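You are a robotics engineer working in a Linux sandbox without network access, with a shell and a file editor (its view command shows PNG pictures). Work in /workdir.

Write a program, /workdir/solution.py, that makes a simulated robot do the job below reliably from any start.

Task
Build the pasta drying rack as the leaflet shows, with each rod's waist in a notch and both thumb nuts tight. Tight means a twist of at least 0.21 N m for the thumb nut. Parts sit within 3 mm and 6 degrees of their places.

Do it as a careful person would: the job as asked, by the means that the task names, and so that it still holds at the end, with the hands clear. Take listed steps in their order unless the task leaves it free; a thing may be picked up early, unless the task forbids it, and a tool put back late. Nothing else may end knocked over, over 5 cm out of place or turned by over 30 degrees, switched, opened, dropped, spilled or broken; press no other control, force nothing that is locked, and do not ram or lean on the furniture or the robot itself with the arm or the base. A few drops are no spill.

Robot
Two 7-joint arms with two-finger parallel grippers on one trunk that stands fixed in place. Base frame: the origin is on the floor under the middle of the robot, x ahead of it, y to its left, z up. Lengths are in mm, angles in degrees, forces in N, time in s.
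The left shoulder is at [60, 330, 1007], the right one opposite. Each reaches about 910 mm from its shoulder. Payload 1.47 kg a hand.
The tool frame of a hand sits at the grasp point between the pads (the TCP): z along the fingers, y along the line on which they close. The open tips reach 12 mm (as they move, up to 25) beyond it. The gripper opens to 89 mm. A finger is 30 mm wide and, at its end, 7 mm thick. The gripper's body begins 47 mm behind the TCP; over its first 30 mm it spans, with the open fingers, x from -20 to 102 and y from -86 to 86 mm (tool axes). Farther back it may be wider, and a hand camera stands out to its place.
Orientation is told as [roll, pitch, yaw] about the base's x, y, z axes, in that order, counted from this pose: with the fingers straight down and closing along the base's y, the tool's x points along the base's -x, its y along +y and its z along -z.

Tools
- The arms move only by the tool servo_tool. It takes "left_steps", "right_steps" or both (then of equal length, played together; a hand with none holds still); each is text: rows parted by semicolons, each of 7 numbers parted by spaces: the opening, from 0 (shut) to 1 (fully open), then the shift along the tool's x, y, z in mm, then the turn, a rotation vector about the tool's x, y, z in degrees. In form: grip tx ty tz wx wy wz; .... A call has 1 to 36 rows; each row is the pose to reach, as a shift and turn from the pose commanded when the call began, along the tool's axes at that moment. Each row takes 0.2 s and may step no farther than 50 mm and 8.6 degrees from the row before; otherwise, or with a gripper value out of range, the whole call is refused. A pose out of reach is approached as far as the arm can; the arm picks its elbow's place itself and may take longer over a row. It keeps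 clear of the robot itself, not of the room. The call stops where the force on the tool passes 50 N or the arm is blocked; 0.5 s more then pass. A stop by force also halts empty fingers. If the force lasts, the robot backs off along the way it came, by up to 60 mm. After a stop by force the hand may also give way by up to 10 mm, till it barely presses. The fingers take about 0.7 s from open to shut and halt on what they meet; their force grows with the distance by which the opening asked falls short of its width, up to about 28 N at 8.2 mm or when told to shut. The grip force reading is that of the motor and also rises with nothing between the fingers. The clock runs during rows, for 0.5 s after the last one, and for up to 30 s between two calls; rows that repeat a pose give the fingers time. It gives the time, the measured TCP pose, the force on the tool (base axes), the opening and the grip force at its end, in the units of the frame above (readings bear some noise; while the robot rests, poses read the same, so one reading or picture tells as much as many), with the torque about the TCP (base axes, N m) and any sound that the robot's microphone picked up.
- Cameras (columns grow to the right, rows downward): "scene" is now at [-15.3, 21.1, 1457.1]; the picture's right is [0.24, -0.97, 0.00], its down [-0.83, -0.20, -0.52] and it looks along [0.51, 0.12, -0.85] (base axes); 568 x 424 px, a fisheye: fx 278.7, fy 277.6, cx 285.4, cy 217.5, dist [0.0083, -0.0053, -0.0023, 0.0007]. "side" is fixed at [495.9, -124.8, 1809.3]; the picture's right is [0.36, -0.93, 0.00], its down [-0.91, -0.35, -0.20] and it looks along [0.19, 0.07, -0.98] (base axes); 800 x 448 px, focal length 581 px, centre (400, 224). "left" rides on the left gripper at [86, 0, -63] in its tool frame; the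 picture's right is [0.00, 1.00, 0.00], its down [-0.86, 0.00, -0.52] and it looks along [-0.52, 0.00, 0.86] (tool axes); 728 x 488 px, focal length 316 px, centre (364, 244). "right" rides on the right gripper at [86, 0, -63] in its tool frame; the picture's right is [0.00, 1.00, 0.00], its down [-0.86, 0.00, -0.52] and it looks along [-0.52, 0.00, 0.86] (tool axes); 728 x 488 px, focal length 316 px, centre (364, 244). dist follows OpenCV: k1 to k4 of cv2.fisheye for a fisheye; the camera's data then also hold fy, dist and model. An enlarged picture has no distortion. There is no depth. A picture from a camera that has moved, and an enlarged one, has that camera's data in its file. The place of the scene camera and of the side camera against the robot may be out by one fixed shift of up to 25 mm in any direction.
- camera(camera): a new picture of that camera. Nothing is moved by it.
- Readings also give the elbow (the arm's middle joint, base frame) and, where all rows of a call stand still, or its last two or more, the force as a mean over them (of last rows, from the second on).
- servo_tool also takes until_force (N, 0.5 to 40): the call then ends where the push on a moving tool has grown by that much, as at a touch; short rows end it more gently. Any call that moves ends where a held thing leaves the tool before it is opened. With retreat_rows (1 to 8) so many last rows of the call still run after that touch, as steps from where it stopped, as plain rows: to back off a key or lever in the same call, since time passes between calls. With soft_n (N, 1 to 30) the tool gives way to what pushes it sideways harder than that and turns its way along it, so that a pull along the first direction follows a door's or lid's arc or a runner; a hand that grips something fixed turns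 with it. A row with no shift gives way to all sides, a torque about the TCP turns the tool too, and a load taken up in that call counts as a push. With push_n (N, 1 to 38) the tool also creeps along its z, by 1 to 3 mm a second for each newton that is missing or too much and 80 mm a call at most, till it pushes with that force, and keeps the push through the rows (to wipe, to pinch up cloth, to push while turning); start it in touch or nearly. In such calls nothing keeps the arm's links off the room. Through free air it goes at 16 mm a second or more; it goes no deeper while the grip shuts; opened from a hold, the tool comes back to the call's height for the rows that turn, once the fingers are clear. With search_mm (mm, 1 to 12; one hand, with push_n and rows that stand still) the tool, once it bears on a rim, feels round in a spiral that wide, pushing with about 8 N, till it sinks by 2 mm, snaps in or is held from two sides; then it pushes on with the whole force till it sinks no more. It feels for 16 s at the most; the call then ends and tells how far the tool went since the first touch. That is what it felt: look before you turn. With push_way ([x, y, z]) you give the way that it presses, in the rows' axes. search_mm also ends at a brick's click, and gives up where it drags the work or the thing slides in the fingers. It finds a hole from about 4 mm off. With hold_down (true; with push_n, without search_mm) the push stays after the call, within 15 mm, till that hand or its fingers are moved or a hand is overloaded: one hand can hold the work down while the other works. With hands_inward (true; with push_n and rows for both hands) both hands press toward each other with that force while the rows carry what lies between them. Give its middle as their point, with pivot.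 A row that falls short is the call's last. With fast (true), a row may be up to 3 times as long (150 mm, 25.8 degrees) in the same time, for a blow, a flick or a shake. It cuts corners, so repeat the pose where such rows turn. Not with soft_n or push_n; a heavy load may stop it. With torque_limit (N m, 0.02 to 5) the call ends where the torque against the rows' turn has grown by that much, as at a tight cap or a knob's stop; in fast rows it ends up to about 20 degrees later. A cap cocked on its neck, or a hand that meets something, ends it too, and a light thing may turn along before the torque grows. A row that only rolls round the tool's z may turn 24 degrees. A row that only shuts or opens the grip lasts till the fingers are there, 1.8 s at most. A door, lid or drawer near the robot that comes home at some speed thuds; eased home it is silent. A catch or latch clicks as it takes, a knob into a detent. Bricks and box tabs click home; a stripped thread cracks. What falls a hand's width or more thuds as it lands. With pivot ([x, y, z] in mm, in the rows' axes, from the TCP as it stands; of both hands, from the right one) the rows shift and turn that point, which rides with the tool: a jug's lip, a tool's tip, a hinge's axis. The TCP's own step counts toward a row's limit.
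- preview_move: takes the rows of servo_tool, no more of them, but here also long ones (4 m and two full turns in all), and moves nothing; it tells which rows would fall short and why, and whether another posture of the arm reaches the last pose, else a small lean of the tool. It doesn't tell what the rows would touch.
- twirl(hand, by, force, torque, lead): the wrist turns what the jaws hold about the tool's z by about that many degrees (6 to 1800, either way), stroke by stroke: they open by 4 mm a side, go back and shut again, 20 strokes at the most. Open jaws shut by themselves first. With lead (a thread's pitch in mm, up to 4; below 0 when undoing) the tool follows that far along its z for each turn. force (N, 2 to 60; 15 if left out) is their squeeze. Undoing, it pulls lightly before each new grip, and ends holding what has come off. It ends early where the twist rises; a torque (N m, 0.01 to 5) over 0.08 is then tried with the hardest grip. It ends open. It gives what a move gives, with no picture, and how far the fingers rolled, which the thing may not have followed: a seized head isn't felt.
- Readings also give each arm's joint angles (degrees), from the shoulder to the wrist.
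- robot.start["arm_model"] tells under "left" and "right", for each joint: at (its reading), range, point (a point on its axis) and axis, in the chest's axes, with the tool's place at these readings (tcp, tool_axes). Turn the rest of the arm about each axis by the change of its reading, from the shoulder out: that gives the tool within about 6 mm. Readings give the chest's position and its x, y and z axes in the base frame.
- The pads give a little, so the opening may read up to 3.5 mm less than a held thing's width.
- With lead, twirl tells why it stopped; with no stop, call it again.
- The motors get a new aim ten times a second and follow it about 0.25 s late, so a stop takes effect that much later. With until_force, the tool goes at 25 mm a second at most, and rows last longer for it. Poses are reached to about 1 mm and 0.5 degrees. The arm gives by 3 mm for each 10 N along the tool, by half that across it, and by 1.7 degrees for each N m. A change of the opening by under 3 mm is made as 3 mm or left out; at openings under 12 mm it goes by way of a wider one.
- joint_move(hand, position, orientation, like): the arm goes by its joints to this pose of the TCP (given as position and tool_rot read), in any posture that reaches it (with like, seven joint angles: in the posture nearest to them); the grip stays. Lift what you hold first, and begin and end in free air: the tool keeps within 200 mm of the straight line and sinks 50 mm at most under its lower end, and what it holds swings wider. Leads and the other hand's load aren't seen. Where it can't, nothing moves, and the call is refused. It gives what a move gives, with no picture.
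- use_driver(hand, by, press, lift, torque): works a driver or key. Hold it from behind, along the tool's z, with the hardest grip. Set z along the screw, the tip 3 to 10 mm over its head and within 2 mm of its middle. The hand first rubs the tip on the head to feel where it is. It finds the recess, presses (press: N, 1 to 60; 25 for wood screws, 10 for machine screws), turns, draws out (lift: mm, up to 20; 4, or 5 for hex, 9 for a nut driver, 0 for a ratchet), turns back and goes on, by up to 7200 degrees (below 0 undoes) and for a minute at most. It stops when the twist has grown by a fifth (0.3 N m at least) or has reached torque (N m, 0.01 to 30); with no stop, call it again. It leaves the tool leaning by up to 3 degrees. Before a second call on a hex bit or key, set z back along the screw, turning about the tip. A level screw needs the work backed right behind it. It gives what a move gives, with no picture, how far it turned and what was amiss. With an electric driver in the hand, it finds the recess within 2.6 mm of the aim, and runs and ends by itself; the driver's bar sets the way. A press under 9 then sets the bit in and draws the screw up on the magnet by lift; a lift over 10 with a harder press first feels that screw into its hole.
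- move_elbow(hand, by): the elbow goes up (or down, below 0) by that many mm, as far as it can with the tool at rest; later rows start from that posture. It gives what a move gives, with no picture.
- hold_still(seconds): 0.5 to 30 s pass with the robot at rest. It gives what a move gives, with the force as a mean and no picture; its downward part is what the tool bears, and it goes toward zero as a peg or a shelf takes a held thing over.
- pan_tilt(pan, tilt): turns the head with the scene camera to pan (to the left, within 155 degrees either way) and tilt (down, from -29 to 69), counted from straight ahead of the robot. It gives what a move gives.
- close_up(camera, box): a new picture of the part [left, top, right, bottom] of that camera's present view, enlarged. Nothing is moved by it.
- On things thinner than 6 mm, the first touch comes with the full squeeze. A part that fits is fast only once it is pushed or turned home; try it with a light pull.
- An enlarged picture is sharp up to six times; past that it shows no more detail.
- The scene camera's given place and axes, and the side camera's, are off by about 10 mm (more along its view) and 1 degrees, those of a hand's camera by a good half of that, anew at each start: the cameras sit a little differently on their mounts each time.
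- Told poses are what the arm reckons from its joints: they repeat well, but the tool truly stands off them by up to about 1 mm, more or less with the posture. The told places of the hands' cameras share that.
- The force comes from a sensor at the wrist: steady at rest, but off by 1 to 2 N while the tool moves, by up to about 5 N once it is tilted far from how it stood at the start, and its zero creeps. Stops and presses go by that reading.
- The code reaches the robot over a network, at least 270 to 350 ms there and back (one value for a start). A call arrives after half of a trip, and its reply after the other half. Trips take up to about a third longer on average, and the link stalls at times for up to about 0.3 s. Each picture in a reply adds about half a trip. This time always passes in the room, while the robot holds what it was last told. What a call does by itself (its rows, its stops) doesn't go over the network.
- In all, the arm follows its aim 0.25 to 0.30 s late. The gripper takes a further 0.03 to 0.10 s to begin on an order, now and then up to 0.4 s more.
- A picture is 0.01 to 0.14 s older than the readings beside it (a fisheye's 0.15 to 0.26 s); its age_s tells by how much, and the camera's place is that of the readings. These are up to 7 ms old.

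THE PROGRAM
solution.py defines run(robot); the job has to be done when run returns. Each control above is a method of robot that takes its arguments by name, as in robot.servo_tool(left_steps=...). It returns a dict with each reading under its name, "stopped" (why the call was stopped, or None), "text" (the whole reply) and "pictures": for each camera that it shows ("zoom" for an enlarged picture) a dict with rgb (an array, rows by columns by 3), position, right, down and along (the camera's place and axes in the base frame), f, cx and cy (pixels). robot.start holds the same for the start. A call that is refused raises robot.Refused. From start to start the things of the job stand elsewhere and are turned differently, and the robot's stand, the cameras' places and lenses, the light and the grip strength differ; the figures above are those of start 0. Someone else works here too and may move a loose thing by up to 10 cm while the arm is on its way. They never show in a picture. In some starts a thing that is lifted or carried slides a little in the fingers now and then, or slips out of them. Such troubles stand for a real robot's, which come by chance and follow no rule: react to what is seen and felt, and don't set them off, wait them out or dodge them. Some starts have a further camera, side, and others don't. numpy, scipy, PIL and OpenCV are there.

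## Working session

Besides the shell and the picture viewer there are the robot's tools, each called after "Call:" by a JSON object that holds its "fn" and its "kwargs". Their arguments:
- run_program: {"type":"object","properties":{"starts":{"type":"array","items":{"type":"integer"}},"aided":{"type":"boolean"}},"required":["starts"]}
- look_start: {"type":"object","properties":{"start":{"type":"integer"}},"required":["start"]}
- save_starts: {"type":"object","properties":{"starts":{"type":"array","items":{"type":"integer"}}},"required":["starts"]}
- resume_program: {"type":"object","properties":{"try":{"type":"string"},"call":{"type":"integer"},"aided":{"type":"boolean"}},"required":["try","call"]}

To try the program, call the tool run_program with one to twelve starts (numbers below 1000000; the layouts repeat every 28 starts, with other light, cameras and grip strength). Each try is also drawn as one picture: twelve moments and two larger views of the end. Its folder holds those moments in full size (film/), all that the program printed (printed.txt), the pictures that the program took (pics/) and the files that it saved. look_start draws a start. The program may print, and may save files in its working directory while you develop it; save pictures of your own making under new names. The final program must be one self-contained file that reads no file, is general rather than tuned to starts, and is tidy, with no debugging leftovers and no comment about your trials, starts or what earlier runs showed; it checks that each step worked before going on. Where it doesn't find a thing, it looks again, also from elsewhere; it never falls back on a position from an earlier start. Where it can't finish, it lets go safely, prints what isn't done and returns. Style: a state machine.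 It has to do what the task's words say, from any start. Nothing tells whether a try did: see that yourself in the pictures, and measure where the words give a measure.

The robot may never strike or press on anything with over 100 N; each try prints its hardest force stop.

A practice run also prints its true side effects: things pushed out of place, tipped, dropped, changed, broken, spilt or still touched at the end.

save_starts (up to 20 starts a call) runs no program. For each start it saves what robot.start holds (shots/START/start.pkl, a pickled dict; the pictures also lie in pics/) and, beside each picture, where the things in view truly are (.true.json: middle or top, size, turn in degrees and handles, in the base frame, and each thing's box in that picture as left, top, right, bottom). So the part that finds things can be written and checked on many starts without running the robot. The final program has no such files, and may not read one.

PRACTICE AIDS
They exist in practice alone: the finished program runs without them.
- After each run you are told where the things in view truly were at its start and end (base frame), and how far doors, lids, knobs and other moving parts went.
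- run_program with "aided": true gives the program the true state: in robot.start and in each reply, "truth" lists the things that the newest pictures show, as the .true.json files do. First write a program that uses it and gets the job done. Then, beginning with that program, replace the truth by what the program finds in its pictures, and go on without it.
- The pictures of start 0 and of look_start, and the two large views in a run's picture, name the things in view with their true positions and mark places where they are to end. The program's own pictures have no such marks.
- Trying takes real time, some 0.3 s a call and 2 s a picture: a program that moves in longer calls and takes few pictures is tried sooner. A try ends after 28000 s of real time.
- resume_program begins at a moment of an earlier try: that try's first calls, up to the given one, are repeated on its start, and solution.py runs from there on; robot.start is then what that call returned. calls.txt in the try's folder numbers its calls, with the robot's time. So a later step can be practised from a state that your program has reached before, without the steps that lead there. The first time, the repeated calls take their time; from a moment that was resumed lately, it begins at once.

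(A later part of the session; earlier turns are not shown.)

```bash
cd /workdir && ls && wc -l src/*.py && cat build.sh lg.sh
```

```text
ba.pkl
build.sh
dev.py
dev_core.py
ed.py
fing_lines.npy
lg.sh
mont.py
old
pics
runs
shots
snap.py
solution.py
src
start0
suffix.py
t1.py
t10.py
t11.py
t12.out
t12.py
t12a.out
t12b.out
t12w.py
t13.py
t14.py
t15.py
t16.py
t17.py
t2.py
t20.py
t21.py
t22.py
t23.py
t24.py
t25.py
t26.py
t27.py
t28.py
t29.py
t3.py
t30.py
t31.py
t32.py
t33.py
t34.py
t35.py
t36.py
t37.py
t38.py
t39.py
t4.py
t40.py
t41.py
t42.py
t43.py
t5.py
t6.py
t7.py
t8.py
t9.py
tab.py
v
vv.py
x1.py
x2.py
x3.py
x4.py
x5.py
x6.py
x7.py
   181 src/a_geometry.py
   187 src/b_shapes.py
   347 src/c_vision.py
   263 src/d_world.py
   484 src/e_arm.py
   335 src/f_plan.py
   308 src/g_job.py
    97 src/old_a.py
   113 src/old_b.py
  2315 total
#!/bin/bash
# build.sh [final] | [EXP=file.py] build.sh dev [RESUME_PKL] [STOP_LAMBDA]
cd /workdir
cat src/[a-h]_*.py > solution.py
if [ "$1" = dev ]; then
  cat suffix.py >> solution.py
  if [ -n "$2" ]; then echo "RESUME = '/workdir/$2'" >> solution.py; else echo "RESUME = None" >> solution.py; fi
  echo "STOP = ${3:-None}" >> solution.py
  if [ -n "$EXP" ]; then cat $EXP >> solution.py; fi
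fi
python3 -c "import ast;ast.parse(open('solution.py').read())" && wc -l solution.py
#!/bin/bash
# lg.sh RUN [from_call to_call] : compact log
f=$(ls -d runs/$1*|head -1)/log.txt
if [ -z "$2" ]; then grep -E "^==|^!!|sits|holds|Error|Traceback" $f | cut -c1-${W:-130}; else
awk -v a=$2 -v b=$3 '{ if (match($0,/#[0-9]+/)) n=substr($0,RSTART+1,RLENGTH-1)+0; else if (match($0,/call [0-9]+/)) n=substr($0,RSTART+5,RLENGTH-5)+0; if (n>=a && n<=b) print }' $f | sed -E "s/ j \[[^]]*\]//; s/\{'until_force': ([0-9.]+)\}/uf\1/; s/ +/ /g; s/, /,/g" | cut -c1-${W:-190}; fi
```

```bash
cd /workdir && cat src/a_geometry.py src/b_shapes.py src/c_vision.py
```

```text
"""Builds the pasta drying rack: posts, beam, rods, clamp rail and thumb nuts, in the leaflet's order.

The hands' cameras find the parts by fitting their known edges to the pictures. A planner picks a hand,
a grasp and a free path for each part, and sets a part down anew where no grasp leads to its place.
A state machine runs the steps, checks each one, and surveys the table again after any setback.
Lengths are in mm, angles in degrees, and poses are 4x4 matrices in the robot's base frame.
"""

from collections import namedtuple
from contextlib import suppress
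from itertools import chain, islice, product

import cv2
import numpy as np
from scipy.spatial.transform import Rotation

X, Y, Z = np.eye(3)
SAME = np.eye(4)


class Setback(Exception):
    """A step did not work."""


# ================================================================ geometry

def length(vectors):
    return np.linalg.norm(vectors, axis=-1)


def dot(a, b):
    return np.sum(a * b, axis=-1)


def unit(vectors):
    return vectors / np.maximum(length(vectors), 1e-9)[..., None]


def across(vectors, axes):
    """The direction of each vector once its share along the axis is taken away."""
    return unit(vectors - dot(vectors, axes)[..., None] * axes)


def angle_between(a, b):
    return np.degrees(np.arccos(np.clip(dot(unit(a), unit(b)), -1, 1)))


def bearing(vectors):
    return np.degrees(np.arctan2(vectors[..., 1], vectors[..., 0]))


def wrap(degrees, period=360.0):
    return (degrees + period / 2) % period - period / 2


def ramp(value, zero, one):
    return np.clip((value - zero) / (one - zero), 0, 1)


def shift(vectors):
    poses = np.tile(SAME, np.shape(vectors)[:-1] + (1, 1))
    poses[..., :3, 3] = vectors
    return poses


def spin(vectors):
    """The poses of rotation vectors."""
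    poses = np.tile(SAME, np.shape(vectors)[:-1] + (1, 1))
    turns = Rotation.from_rotvec(np.reshape(vectors, (-1, 3)), degrees=True)
    poses[..., :3, :3] = turns.as_matrix().reshape(poses[..., :3, :3].shape)
    return poses


def turn(axis, degrees):
    return spin(np.multiply.outer(degrees, axis))


def rotation_vector(poses):
    return Rotation.from_matrix(poses[..., :3, :3]).as_rotvec(degrees=True)


def frame(x, z, origin=(0, 0, 0)):
    """The pose with this x axis, and with its z axis as near to the given one as can be."""
    x = unit(np.asarray(x, float))
    z = across(np.asarray(z, float), x)
    pose = shift(origin)
    pose[:3, :3] = np.stack([x, np.cross(z, x), z], 1)
    return pose


def inverse(poses):
    return np.linalg.inv(poses)


def place(poses):
    return poses[..., :3, 3]


def axis(poses, index):
    return poses[..., :3, index]


def carry(pose, points):
    return points @ pose[:3, :3].T + pose[:3, 3]


def is_near(pose, other, distance, angle):
    error = inverse(pose) @ other
    return length(place(error)) < distance and length(rotation_vector(error)) < angle


def between(start, end, shares):
    """The poses at so much of the straight way from one pose to another."""
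    change = inverse(start) @ end
    return start @ shift(shares * place(change)) @ spin(shares * rotation_vector(change))


class Boxes:
    """A set of boxes, by the poses of their middles and their half sizes."""

    FAR = 40.0

    def __init__(self, poses=(), halves=()):
        self.poses, self.halves = np.reshape(poses, (-1, 4, 4)), np.reshape(halves, (-1, 3))

    @staticmethod
    def spanning(*spans):
        """Boxes from their ranges along x, y and z."""
        spans = np.array(spans, float)
        return Boxes(shift(spans.mean(2)), np.abs(np.diff(spans)) / 2)

    def __add__(self, other):
        return Boxes(np.concatenate([self.poses, other.poses]), np.concatenate([self.halves, other.halves]))

    def at(self, poses):
        """A copy of the set at each of the poses."""
        poses = np.reshape(poses, (-1, 1, 4, 4))
        return Boxes(poses @ self.poses, np.tile(self.halves, (len(poses), 1)))

    def grown(self, margin):
        return Boxes(self.poses, self.halves + margin)

    def corners(self):
        signs = np.array(list(product((-1, 1), repeat=3)))
        local = signs * self.halves[:, None]
        return np.einsum("nij,nkj->nki", self.poses[:, :3, :3], local) + place(self.poses)[:, None]

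    def extents(self):
        return np.einsum("nij,nj->ni", np.abs(self.poses[:, :3, :3]), self.halves)

    def gaps(self, other):
        """Each box's gap to another set, by separating axes: below zero where they overlap, FAR at most."""
        apart = np.abs(place(self.poses)[:, None] - place(other.poses)) - self.extents()[:, None] - other.extents()
        i, j = np.nonzero(apart.max(2) < self.FAR)
        back = self.poses[i, :3, :3].transpose(0, 2, 1)
        r = back @ other.poses[j, :3, :3]
        t = np.einsum("nij,nj->ni", back, place(other.poses)[j] - place(self.poses)[i])
        size, a, b = np.abs(r), self.halves[i], other.halves[j]
        one, two = [1, 2, 0], [2, 0, 1]
        own_faces = np.abs(t) - a - np.einsum("nij,nj->ni", size, b)
        other_faces = np.abs(np.einsum("nij,ni->nj", r, t)) - b - np.einsum("nij,ni->nj", size, a)
        edges = (np.abs(t[:, two, None] * r[:, one] - t[:, one, None] * r[:, two])
                 - a[:, one, None] * size[:, two] - a[:, two, None] * size[:, one]
                 - b[:, None, one] * size[:, :, two] - b[:, None, two] * size[:, :, one] - 1e-3)
        edges /= np.sqrt(np.maximum(1 - r ** 2, 1e-12))
        gaps = np.full(len(self.poses), self.FAR)
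        np.minimum.at(gaps, i, np.hstack([own_faces, other_faces, edges.reshape(-1, 9), apart[i, j]]).max(1))
        return gaps

    def gap(self, other):
        return self.gaps(other).min()

    def hide(self, eye, points):
        """Which of the points these boxes hide from the eye."""
        turns = self.poses[:, :3, :3]
        start = np.einsum("nji,nj->ni", turns, eye - place(self.poses))[:, None]
        rays = (points - eye) @ turns
        rays[np.abs(rays) < 1e-6] = 1e-6
        first, second = (-self.halves[:, None] - start) / rays, (self.halves[:, None] - start) / rays
        enter, leave = np.minimum(first, second).max(2), np.maximum(first, second).min(2)
        return ((enter < leave) & (leave > 0) & (enter < 1)).any(0)


# ================================================================ the shapes of things

TABLE_TOP = 740.0
STUD_OFFSET = 118.0     # from the rack's middle to a mortise, a stud or a hole
MORTISE_HALF = 11.55
MORTISE_DEPTH = 22.0
STUD_TIP = 142.5        # from the middle of a post's wood
NUT_RUN = 6.0           # how far a nut runs down its stud
HOLES = np.outer((-STUD_OFFSET, STUD_OFFSET), X)
NOTCHES = 27.0 * (np.arange(8) - 3.5)

# An edge is a set of samples. Each is a row of its point, its tangent, the normals of its two faces, and the radius
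# of the surface there: none at a sharp edge, while a rounded one shows only as an outline.


def line_edge(start, end, normal_a, normal_b, radius=0.0, spacing=3.0):
    start, end = np.array(start, float), np.array(end, float)
    count = max(2, int(length(end - start) / spacing))
    points = start + np.outer((np.arange(count) + 0.5) / count, end - start)
    return np.hstack([points, np.tile(np.r_[unit(end - start), unit(normal_a), unit(normal_b), radius], (count, 1))])


def rectangle_edges(x_range, y_range, z, face=1, wall=1, trim=1.0, spacing=3.0):
    """The rim of a level rectangle: face is -1 for an underside, wall is -1 for an opening."""
    (x0, x1), (y0, y1) = x_range, y_range
    edges = []
    for sign, x, y in ((-1, x0, y0), (1, x1, y1)):
        edges.append(line_edge((x0 + trim, y, z), (x1 - trim, y, z), face * Z, wall * sign * Y, 0, spacing))
        edges.append(line_edge((x, y0 + trim, z), (x, y1 - trim, z), face * Z, wall * sign * X, 0, spacing / 2))
    return edges


def spokes(along, count, phase=0.0):
    return turn(along, (np.arange(count) + phase) * 360 / count)[:, :3, :3] @ np.roll(along, 1)


def ring_edge(centre, facing, radius, wall=1.0, count=24):
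    """The rim of a disc, or with wall below 0 of a hole. The nearer wall is to 0, the less it shows from behind."""
    out = spokes(facing, count)
    return np.hstack([centre + radius * out, np.cross(facing, out), np.tile(facing, (count, 1)),
                      wall * out + np.sqrt(1 - wall ** 2) * facing, np.zeros((count, 1))])


def cylinder_edges(along, span, radius, spacing=3.0, sides=36):
    return [line_edge(span[0] * along + radius * out, span[1] * along + radius * out, before, after, radius, spacing)
            for out, before, after in zip(*(spokes(along, sides, phase) for phase in (0, -0.5, 0.5)))]


class Shape:
    """A kind of thing. Its x axis runs along it; the z axis of a nut, beam or rail points up in the rack."""

    def __init__(self, name, material, half, edges, extra=(), symmetries=(SAME,)):
        self.name, self.material, self.half = name, material, np.array(half, float)
        self.edges = np.vstack(edges)
        self.boxes = Boxes.spanning([(-h, h) for h in half], *extra)
        self.symmetries = np.reshape(symmetries, (-1, 4, 4))
        steps = [np.linspace(-0.6 * h, 0.6 * h, 3 + int(h / 10)) for h in half[:2]]
        self.core = np.array([(x, y, 0) for x, y in product(*steps)])


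def base_shape():
    edges = rectangle_edges((-140, 140), (-75, 75), 14, trim=20, spacing=5)
    for x in (-STUD_OFFSET, STUD_OFFSET):
        edges += rectangle_edges((x - MORTISE_HALF, x + MORTISE_HALF), (-MORTISE_HALF, MORTISE_HALF), 14,
                                 wall=-1, trim=2, spacing=2)
    return Shape("base", "dark", (140, 75, 14), edges)


def board_shape(name, ridges, y_range, top):
    edges = rectangle_edges((-155, 155), (-130, 130), 6, trim=12, spacing=8)
    return Shape(name, "board", (155, 130, 6), edges, [((x - 5, x + 5), y_range, (6, top)) for x in ridges])


def post_shape():
    edges = []
    for a, b in ((Y, Z), (Z, -Y), (-Y, -Z), (-Z, Y)):
        edges.append(line_edge(11 * (a + b) - 98 * X, 11 * (a + b) + 101 * X, a, b))
        edges.append(line_edge(11 * a - 9 * b + 102.5 * X, 11 * a + 9 * b + 102.5 * X, a, X, spacing=1.5))
        edges.append(line_edge(11 * a - 8 * b - 100.5 * X, 11 * a + 8 * b - 100.5 * X, a, a - X, spacing=2))
        edges.append(line_edge(9 * a - 8 * b - 102.5 * X, 9 * a + 8 * b - 102.5 * X, a - X, -X, spacing=2))
    stud = ((102.5, STUD_TIP), (-3, 3), (-3, 3))
    return Shape("post", "light", (102.5, 11, 11), edges, [stud], turn(X, np.arange(4) * 90))


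def hole_edges(half_height):
    return [ring_edge(hole + half_height * up, up, 3.7, -0.2) for hole in HOLES for up in (Z, -Z)]


def beam_shape():
    edges = rectangle_edges((-133, 133), (-15, 15), -10, face=-1) + hole_edges(10)
    for start, end in zip(np.r_[-133, NOTCHES + 6.0], np.r_[NOTCHES - 6.0, 133]):
        edges += rectangle_edges((start, end), (-15, 15), 10, trim=1.5)
    return Shape("beam", "dark", (133, 15, 10), edges, symmetries=turn(Z, [0, 180]))


def rail_shape():
    edges = hole_edges(6)
    for face in (1, -1):
        edges += rectangle_edges((-133, 133), (-13, 13), 6 * face, face)
    return Shape("rail", "dark", (133, 13, 6), edges, symmetries=turn(Z, [[0], [180]]) @ turn(X, [0, 180]))


def rod_shape():
    """Its outline darkens toward the rim, and so shows a little thinner than it is."""
    edges = cylinder_edges(X, (-15, 15), 3.7)
    for way in (X, -X):
        edges += cylinder_edges(way, (19, 117), 5.7, spacing=4)
        edges += [ring_edge(120 * way, way, 5.0), ring_edge(18 * way, -way, 6.0)]
    return Shape("rod", "light", (120, 6, 6), edges,
                 symmetries=turn(Z, [[0], [180]]) @ turn(X, np.arange(-40, 41, 10)))


def nut_shape():
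    """The origin is the middle of the knurl; the collar is below it."""
    edges = cylinder_edges(Z, (-5, 5), 13.7, spacing=1.5)
    edges += [ring_edge(5.4 * Z, Z, 13.3, count=48), ring_edge(-5.4 * Z, -Z, 13.3, count=48),
              ring_edge(-9.8 * Z, -Z, 7.8, 0.6), ring_edge(6 * Z, Z, 3.1, -0.2), ring_edge(-10 * Z, -Z, 3.1, -0.2)]
    collar = ((-8, 8), (-8, 8), (-10, -6))
    return Shape("nut", "brass", (14, 14, 6), edges, [collar], turn(Z, np.arange(24) * 15))


BASE, POST, BEAM, RAIL, ROD, NUT = base_shape(), post_shape(), beam_shape(), rail_shape(), rod_shape(), nut_shape()
STUD_END = Shape("stud", "steel", (0.5, 2, 2), [ring_edge(0 * X, X, 2.1, count=32)])
FRAME_BOARD = board_shape("frame board", (-75, 55), (-82, 125), 14)
ROD_BOARD = board_shape("rod board", (-85, 85), (-129, 129), 22)


class Thing:
    def __init__(self, shape, pose):
        self.shape, self.pose = shape, pose
        self.examined = False   # whether it has been looked at from close by where it lies

    def boxes(self):
        return self.shape.boxes.at(self.pose)


def boxes_of(things):
    return sum((thing.boxes() for thing in things), Boxes())


# ================================================================ the gripper's shape

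FULL_OPENING = 88.7
FINGER_HALF = 16.0
CAMERA_MOUNT = shift((86, 0, -63)) @ frame(Y, (-0.5173, 0, 0.8558))


def fingertip(opening):
    """How far the fingertips reach beyond the TCP."""
    return np.sqrt(55.0 ** 2 - (opening / 2 - 8.9) ** 2) - 30.0


def finger_boxes(opening):
    y, z = opening / 2, fingertip(opening)
    pieces = ((FINGER_HALF, 0, 7, 38, 0), (9, 7, 14, 40, 15), (19, 3, 30, 75, 39))
    return Boxes.spanning(*[((-half, half), (side * (y + inner), side * (y + outer)), (z - back, z - front))
                            for half, inner, outer, back, front in pieces for side in (-1, 1)])


def body_boxes(opening):
    links = max(opening / 2 + 42, 60)
    return Boxes.spanning(((-20, 20), (-links, links), (-100, -47)),
                          ((-40, 40), (-45, 45), (-170, -80)),
                          ((-58, -40), (-18, 18), (-130, -80)),
                          ((-47, 47), (-47, 47), (-250, -170)))


CAMERA_BOX = Boxes.spanning(((40, 104), (-25, 25), (-115, -45)))


def open_fingers_shape():
    """The outline of the open fingers as their camera sees it, in the tool frame."""
    lines = (((16.4, -51.1, -6.9), (16.6, -50.88, 5.98)), ((8.54, -57.96, -24.41), (8.65, -57.75, -4.56)),
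             ((15.99, -50.39, 8.97), (15.49, -46.57, 9.46)), ((9.86, -44.38, 9.86), (-10.3, -44.33, 9.73)),
             ((-14.09, -44.32, 5.53), (-14.09, -44.29, -24.3)))
    edges = []
    for line, side in product(lines, (1, -1)):
        start, end = np.array(line) * (1, side, 1)
        eye = across(place(CAMERA_MOUNT) - start, unit(end - start))
        out = side * np.cross(eye, unit(end - start))
        edges.append(line_edge(start, end, out + eye, out - eye, 0.01, length(end - start) / 12))
    return Shape("fingers", "black", (16, 58, 12), edges)


OPEN_FINGERS = open_fingers_shape()


# ================================================================ vision

def sample(image, pixels, smooth=cv2.INTER_LINEAR):
    pixels = pixels.astype(np.float32)
    return cv2.remap(image, pixels[..., 0], pixels[..., 1], smooth, borderMode=cv2.BORDER_REPLICATE)
< truncated lines 376-448 >
...each):
        points = carry(pose, shape.edges[:, :3])
        tangent, face_a, face_b = (shape.edges[:, i:i + 3] @ pose[:3, :3].T for i in (3, 6, 9))
        eye = place(view.pose) - points
        front_a, front_b = dot(eye, face_a) > 0, dot(eye, face_b) > 0
        outline = front_a != front_b
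        shown = outline | (front_a & (shape.edges[:, 12] == 0))
        shown[shown] = view.sees(points[shown], others)
        self.count = int(shown.sum())
        if not self.count:
            return
        self.points, tangent, face_a, face_b, outline, front_a = (
            column[shown] for column in (points, tangent, face_a, face_b, outline, front_a))
        self.crosswise = (np.abs(shape.edges[shown, 3]) < 0.5) & (shape is not NUT)

        # The normal in the picture points off the thing at an outline, and off the upper face at an inner edge.
        a_first = (face_a[:, 2] >= face_b[:, 2])[:, None]
        inner = across(np.where(a_first, face_b, face_a), np.where(a_first, face_a, face_b))
        outward = np.where(outline[:, None], face_a + face_b, inner)
        self.pixels = view.project(self.points)
        normal = unit(view.project(self.points + 0.1 * tangent) - self.pixels) @ ((0, 1), (-1, 0))
        normal *= np.sign(dot(view.project(self.points + 0.1 * outward) - self.pixels, normal))[:, None]

        # A round surface moves with its axis, so its apparent thickness tells nothing of its distance.
        self.points -= shape.edges[shown, 12:] * unit(face_a + face_b)
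        local = view.local(self.points)
        slope = np.c_[normal, -dot(normal, local[:, :2]) / local[:, 2]] * view.focal / local[:, 2:]
        self.slopes = slope @ view.pose[:3, :3].T

        self.reach = float(np.clip(reach * view.focal / np.median(local[:, 2]), 2.5, 40))
        steps = np.arange(-self.reach - 3, self.reach + 3.1, 0.5)
        profile = self.pixels[:, None] + steps[:, None] * normal[:, None]
        colour = sample(view.image, profile, cv2.INTER_CUBIC)
        material = sample(view.resembles(shape.material), profile)
        change = length(colour[:, 2:] - colour[:, :-2])
        before, here, after = change[:, 3:-5], change[:, 4:-4], change[:, 5:-3]
        self.offsets = steps[5:-5] + 0.25 * (after - before) / np.maximum(2 * here - before - after, 1e-3)
        brighter = colour[:, 1:-9].sum(2) > colour[:, 9:-1].sum(2)
        sense = np.where(outline[:, None], 1 - 0.6 * material[:, 9:-1], np.where(brighter, 1.0, 0.4))
        peak = (here > before) & (here >= after)
        self.strengths = peak * here ** 2 / (here ** 2 + 10.0 ** 2) * (0.05 + 0.95 * material[:, 1:-9]) * sense

    def slopes_in(self, basis):
        """How many pixels each sample moves for each mm and degree along and about the axes of basis."""
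        turning = np.radians(np.cross(self.points - place(basis), self.slopes))
        return np.hstack([self.slopes @ basis[:3, :3], turning @ basis[:3, :3]])

    def pull(self, moved, spread):
        """Where the edges near each sample draw it once it has moved so far, and how surely."""
        weights = self.strengths * np.exp(-0.5 * ((self.offsets - moved[:, None]) / spread) ** 2)
        total = weights.sum(1)
        return dot(weights, self.offsets) / (total + 1e-9), total / (total + 0.15)

    def support(self):
        return self.pull(np.zeros(self.count), 0.9)[1]


def settle(evidence, slopes, freedom, so_far):
    """The step of the unknowns that best lays the samples on edges, trusting nearer edges more and more."""
    stiffness = np.diag(1 / np.array(freedom, float) ** 2)
    share = min(1.0, 10 * len(freedom) / max(sum(e.count for e in evidence), 1))
    step = np.zeros(len(freedom))
    for narrowed in np.linspace(0, 1, 8):
        matrix, vector = stiffness.copy(), -stiffness @ so_far
        for e, slope in zip(evidence, slopes):
            spread = (e.reach / 2) ** (1 - narrowed) * 0.6 ** narrowed
            aim, sureness = e.pull(slope @ step, spread)
            weighted = slope.T * sureness * share / min(spread, 2.0) ** 2
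            matrix += weighted @ slope
            vector += weighted @ aim
        step = np.linalg.solve(matrix, vector)
    return step


def nudge(basis, amounts):
    """The move of so much shift and turn along and about the axes of basis."""
    return basis @ shift(amounts[:3]) @ spin(amounts[3:]) @ inverse(basis)


def fit(views, things, freedom, others=Boxes(), reach=8.0, basis=None):
    """The move that lays the things' edges, all together, on those in the views.

    freedom tells how far the move may go along and about the axes of basis, reach how far off an edge may be.
    """
    basis = shift(np.mean([place(thing.pose) for thing in things], 0)) if basis is None else basis
    total = np.zeros(6)
    for radius in (reach, reach / 3, 0, 0):
        move = nudge(basis, total)
        evidence = [EdgeEvidence(view, thing.shape, move @ thing.pose,
                                 others + boxes_of(t for t in things if t is not thing).at(move), radius)
                    for view in views for thing in things]
        evidence = [e for e in evidence if e.count]
        total += settle(evidence, [e.slopes_in(basis) for e in evidence], freedom, total)
    return nudge(basis, total)


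def likeness(views, thing, others=Boxes()):
    """How well the views show the thing at its pose, from 0 to 1, by its edges and its material."""
    support, cover = [], []
    core = carry(thing.pose, thing.shape.core)
    for view in views:
        evidence = EdgeEvidence(view, thing.shape, thing.pose, others, 0)
        if evidence.count:
            support += list(evidence.support())
        seen = core[view.sees(core, others)]
        if len(seen):
            cover += list(sample(view.resembles(thing.shape.material), view.project(seen)[None])[0])
    if len(support) < 12:
        return 0.0
    return float(np.mean(support) / 0.85 * (ramp(np.mean(cover), 0.1, 0.6) if cover else 1))


def agreement(view, thing, others):
    """Ranks poses of one thing. Its cross edges add up, so that a pose gains nothing by hiding them."""
    evidence = EdgeEvidence(view, thing.shape, thing.pose, others, 0)
    if evidence.count < 12 or evidence.crosswise.all():
        return 0.0
    return evidence.support()[~evidence.crosswise].mean() + evidence.support()[evidence.crosswise].sum() / 80


def camera_mount(pictures, white):
    """Where a camera truly sits on its hand, from the outline of the open fingers: what is dark in every picture."""
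    view = View(dict(pictures[0], rgb=np.max([picture["rgb"] for picture in pictures], 0)), CAMERA_MOUNT, white)
    black = cv2.GaussianBlur(view.materials["black"], (0, 0), 3)
    points, out = OPEN_FINGERS.edges[::2, :3], unit(OPEN_FINGERS.edges[::2, 6:9] + OPEN_FINGERS.edges[::2, 9:12])
    offsets = np.array(list(product(np.arange(-18, 18.1, 1.5), repeat=3)))[:, None]
    inside, outside = (sample(black, view.project(points + way * out + offsets)).mean(1) for way in (-1.5, 1.5))
    fingers = Thing(OPEN_FINGERS, shift(offsets[np.argmax(inside - outside), 0]))
    for reach in (3.0, 1.0):
        fingers.pose = fit([view], [fingers], (10, 10, 10, 1, 1, 1), reach=reach, basis=CAMERA_MOUNT) @ fingers.pose
    evidence = EdgeEvidence(view, OPEN_FINGERS, fingers.pose, Boxes(), 0)
    if evidence.support().mean() < 0.5:
        raise Setback("a camera does not show its fingers clearly")
    return inverse(fingers.pose) @ CAMERA_MOUNT


class Chart:
    """The table as seen from straight above, put together from several views."""

    CELL = 2.0
    POINTS = np.stack(np.meshgrid(np.arange(420, 1000, CELL), np.arange(-1000, 650, CELL), [0.0], indexing="ij"),
                      -1)[:, :, 0]

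    def __init__(self, views):
        self.views = views

    def layer(self, materials, height, known=Boxes()):
        """How much each cell at that height looks like one of the materials, and whether any view shows the cell."""
        points = self.POINTS + height * Z
        total, weight = np.zeros(points.shape[:2], np.float32), np.zeros(points.shape[:2], np.float32)
        for view in self.views:
            pixels = view.project(points)
            hidden = view.covered(view.in_the_way + known)
            hidden[-60:] = 1
            shown = view.within(points) * (1 - sample(hidden, pixels)) * unit(place(view.pose) - points)[..., 2] ** 4
            total += shown * sample(np.max([view.materials[name] for name in materials], 0), pixels)
            weight += shown
        return total / np.maximum(weight, 1e-6), weight > 1e-3

    def candidates(self, shape, height, known, region, count):
        """The level poses, best first, at which the shape's material fills its outline and ends there."""
        value, shown = self.layer([shape.material, "glare"], height, known)
        if shape is NUT:    # the table's wooden edge has the same colour, but runs on
            value -= np.max([cv2.morphologyEx(value, cv2.MORPH_OPEN, np.ones(run)) for run in ((1, 35), (35, 1))], 0)
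        value = np.where(shown, value, 0.3).astype(np.float32)
        span = int((np.hypot(*shape.half[:2]) + 12) / self.CELL)
        grid = np.stack(np.meshgrid(*[np.arange(-span, span + 1) * self.CELL] * 2, indexing="ij"), -1)
        best, best_yaw = np.full(value.shape, -1, np.float32), np.zeros(value.shape)
        for yaw in [0] if shape is NUT else np.arange(-90, 90, 3.0 if shape.half[1] < 50 else 5.0):
            along, aside = np.moveaxis(np.abs(grid @ turn(Z, yaw)[:2, :2]) - shape.half[:2], 2, 0)
            beyond = length(grid) - 13 if shape is NUT else np.maximum(along, aside)
            inside, around = ramp(beyond, 1, -1), ramp(beyond, 2, 4) * ramp(beyond, 11, 9)
            score = cv2.filter2D(value, -1, (inside / inside.sum() - 0.8 * around / around.sum()).astype(np.float32))
            best_yaw[score > best] = yaw
            best = np.maximum(best, score)
        peaks = np.argwhere((best == cv2.dilate(best, np.ones((9, 9)))) & (best > 0.3) & region)
        poses = []
        for i, j in sorted(peaks, key=lambda cell: -best[tuple(cell)]):
            pose = shift(self.POINTS[i, j] + height * Z) @ turn(Z, best_yaw[i, j])
            if not any((np.abs(place(inverse(other) @ pose)[:2]) < shape.half[:2] + 2).all() for other in poses):
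                poses.append(pose)
        return poses[:count]


def levelled(pose, limit):
    """The pose with its axes set truly level and upright, if they are that near to it; else None."""
    nearest = np.argmax(np.abs(pose[2, :3]))
    up = axis(pose, nearest) * np.sign(pose[2, nearest])
    tilt = angle_between(up, Z)
    if tilt > limit:
        return None
    return nudge(shift(place(pose)), np.r_[0, 0, 0, unit(np.cross(up, Z)) * tilt]) @ pose


def tidied(shape, pose):
    """The same pose of a round thing, turned about its own axis so that its y axis is level."""
    if shape is ROD:
        return frame(axis(pose, 0), Z if abs(pose[2, 0]) < 0.99 else X, place(pose))
    if shape is NUT:
        up = axis(pose, 2)
        return frame(across(Z if abs(up[2]) < 0.999 else X, up), up, place(pose))
    return pose


def locate(views, thing, others, reach=10.0):
    """Fits a thing at rest to the views, level if it nearly is, and tells how well it shows."""
    tilt = 15 if thing.shape is NUT else 4
    pose = fit(views, [thing], (reach, reach, reach, tilt, tilt, tilt), others, reach) @ thing.pose
    thing.pose = tidied(thing.shape, pose)
    level = levelled(thing.pose, 8.0 if thing.shape is NUT else 1.5)
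    if level is not None:
        thing.pose = level
        thing.pose = tidied(thing.shape, fit(views, [thing], (2, 2, 2, .001, .001, 2), others, 1.5) @ level)
    return likeness(views, thing, others)


def relocate(views, thing, others):
    """Fits a thing whose height and slant are known, and tells how well the last view shows it near where it was."""
    move = fit(views, [thing], (6, 6, .5, .2, .2, 3), others, 6)
    before, thing.pose = thing.pose, tidied(thing.shape, move @ thing.pose)
    return likeness(views[-1:], thing, others) * (length(place(thing.pose) - place(before)) < 12)


def stud_contrast(views, pose):
    """How much the line on which a post at this pose has its stud stands out from both its sides."""
    points = carry(pose, np.array([[(x, y, 0) for y in (-6, -1.5, 0, 1.5, 6)] for x in range(110, 140, 3)]))
    contrasts = [0.0]
    for view in views:
        if view.sees(points.reshape(-1, 3), Boxes()).all():
            colours = sample(view.image, view.project(points))
            from_sides = np.minimum(length(colours - colours[:, :1]), length(colours - colours[:, -1:]))
            contrasts.append(np.median(from_sides.max(1)))
    return sum(contrasts) / len(contrasts)


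def brass_cover(view, spots, turns):
    """How well a nut's silhouette would be filled with brass and end there, for each turn and each spot."""
    middle, circle = spots.mean(0), spokes(Z, 16)
    pieces = [np.vstack([radius * circle + z * Z for z in ends]) for radius, ends in ((14, (-5, 5)), (8, (-10, 0)))]
    centre, scale = view.project(middle), 1.5 * view.local(middle)[2] / view.focal      # in cells of 2/3 mm
    brass = cv2.morphologyEx(np.maximum(view.materials["brass"], view.materials["glare"]), cv2.MORPH_CLOSE, None)
    brass = sample(brass, centre + np.stack(np.meshgrid(*[np.arange(-70, 71)] * 2), -1) / scale) - 0.5
    covers = []
    for turned in turns:
        mask = np.zeros((71, 71), np.float32)
        for piece in pieces:
            outline = (view.project(middle + piece @ turned[:3, :3].T) - centre) * scale + 35
            cv2.fillConvexPoly(mask, cv2.convexHull((16 * outline).astype(np.int32)), 1.0, shift=4)
        around = cv2.dilate(mask, None, iterations=4) - mask
        cover = cv2.filter2D(brass, -1, mask / mask.sum() - around / around.sum())
        covers.append(sample(cover, (view.project(spots) - centre)[None] * scale + 70)[0])
    return np.array(covers)


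def locate_nut(views, nut, others):
    """Fits a nut in the ways of lying that best suit its silhouette, keeps the best and tells how well that shows."""
    views = [view for view in views if view.within(place(nut.pose))] or views
    spots = place(nut.pose) + np.array(list(product(np.arange(-15, 15.1, 1.2), repeat=3)))
    turns = np.concatenate([turn(Y, [0, 180])] + [turn(Z, np.arange(0, 360, 20)) @ turn(Y, tilt)
                                                  for tilt in np.arange(1, 8) * 22.5])
    cover = sum(brass_cover(view, spots, turns) for view in views)
    trials = [Thing(NUT, shift(spots[np.argmax(cover[way])]) @ turns[way])
              for way in {0, 1, *np.argsort(-cover.max(1))[:10]}]
    scores = [locate(views, trial, others, 3.0) for trial in trials]
    covers = [np.mean([brass_cover(view, place(t.pose)[None], [t.pose]) for view in views]) for t in trials]
    best = np.argmax(np.add(scores, covers))
    nut.pose = trials[best].pose
    return scores[best]
```

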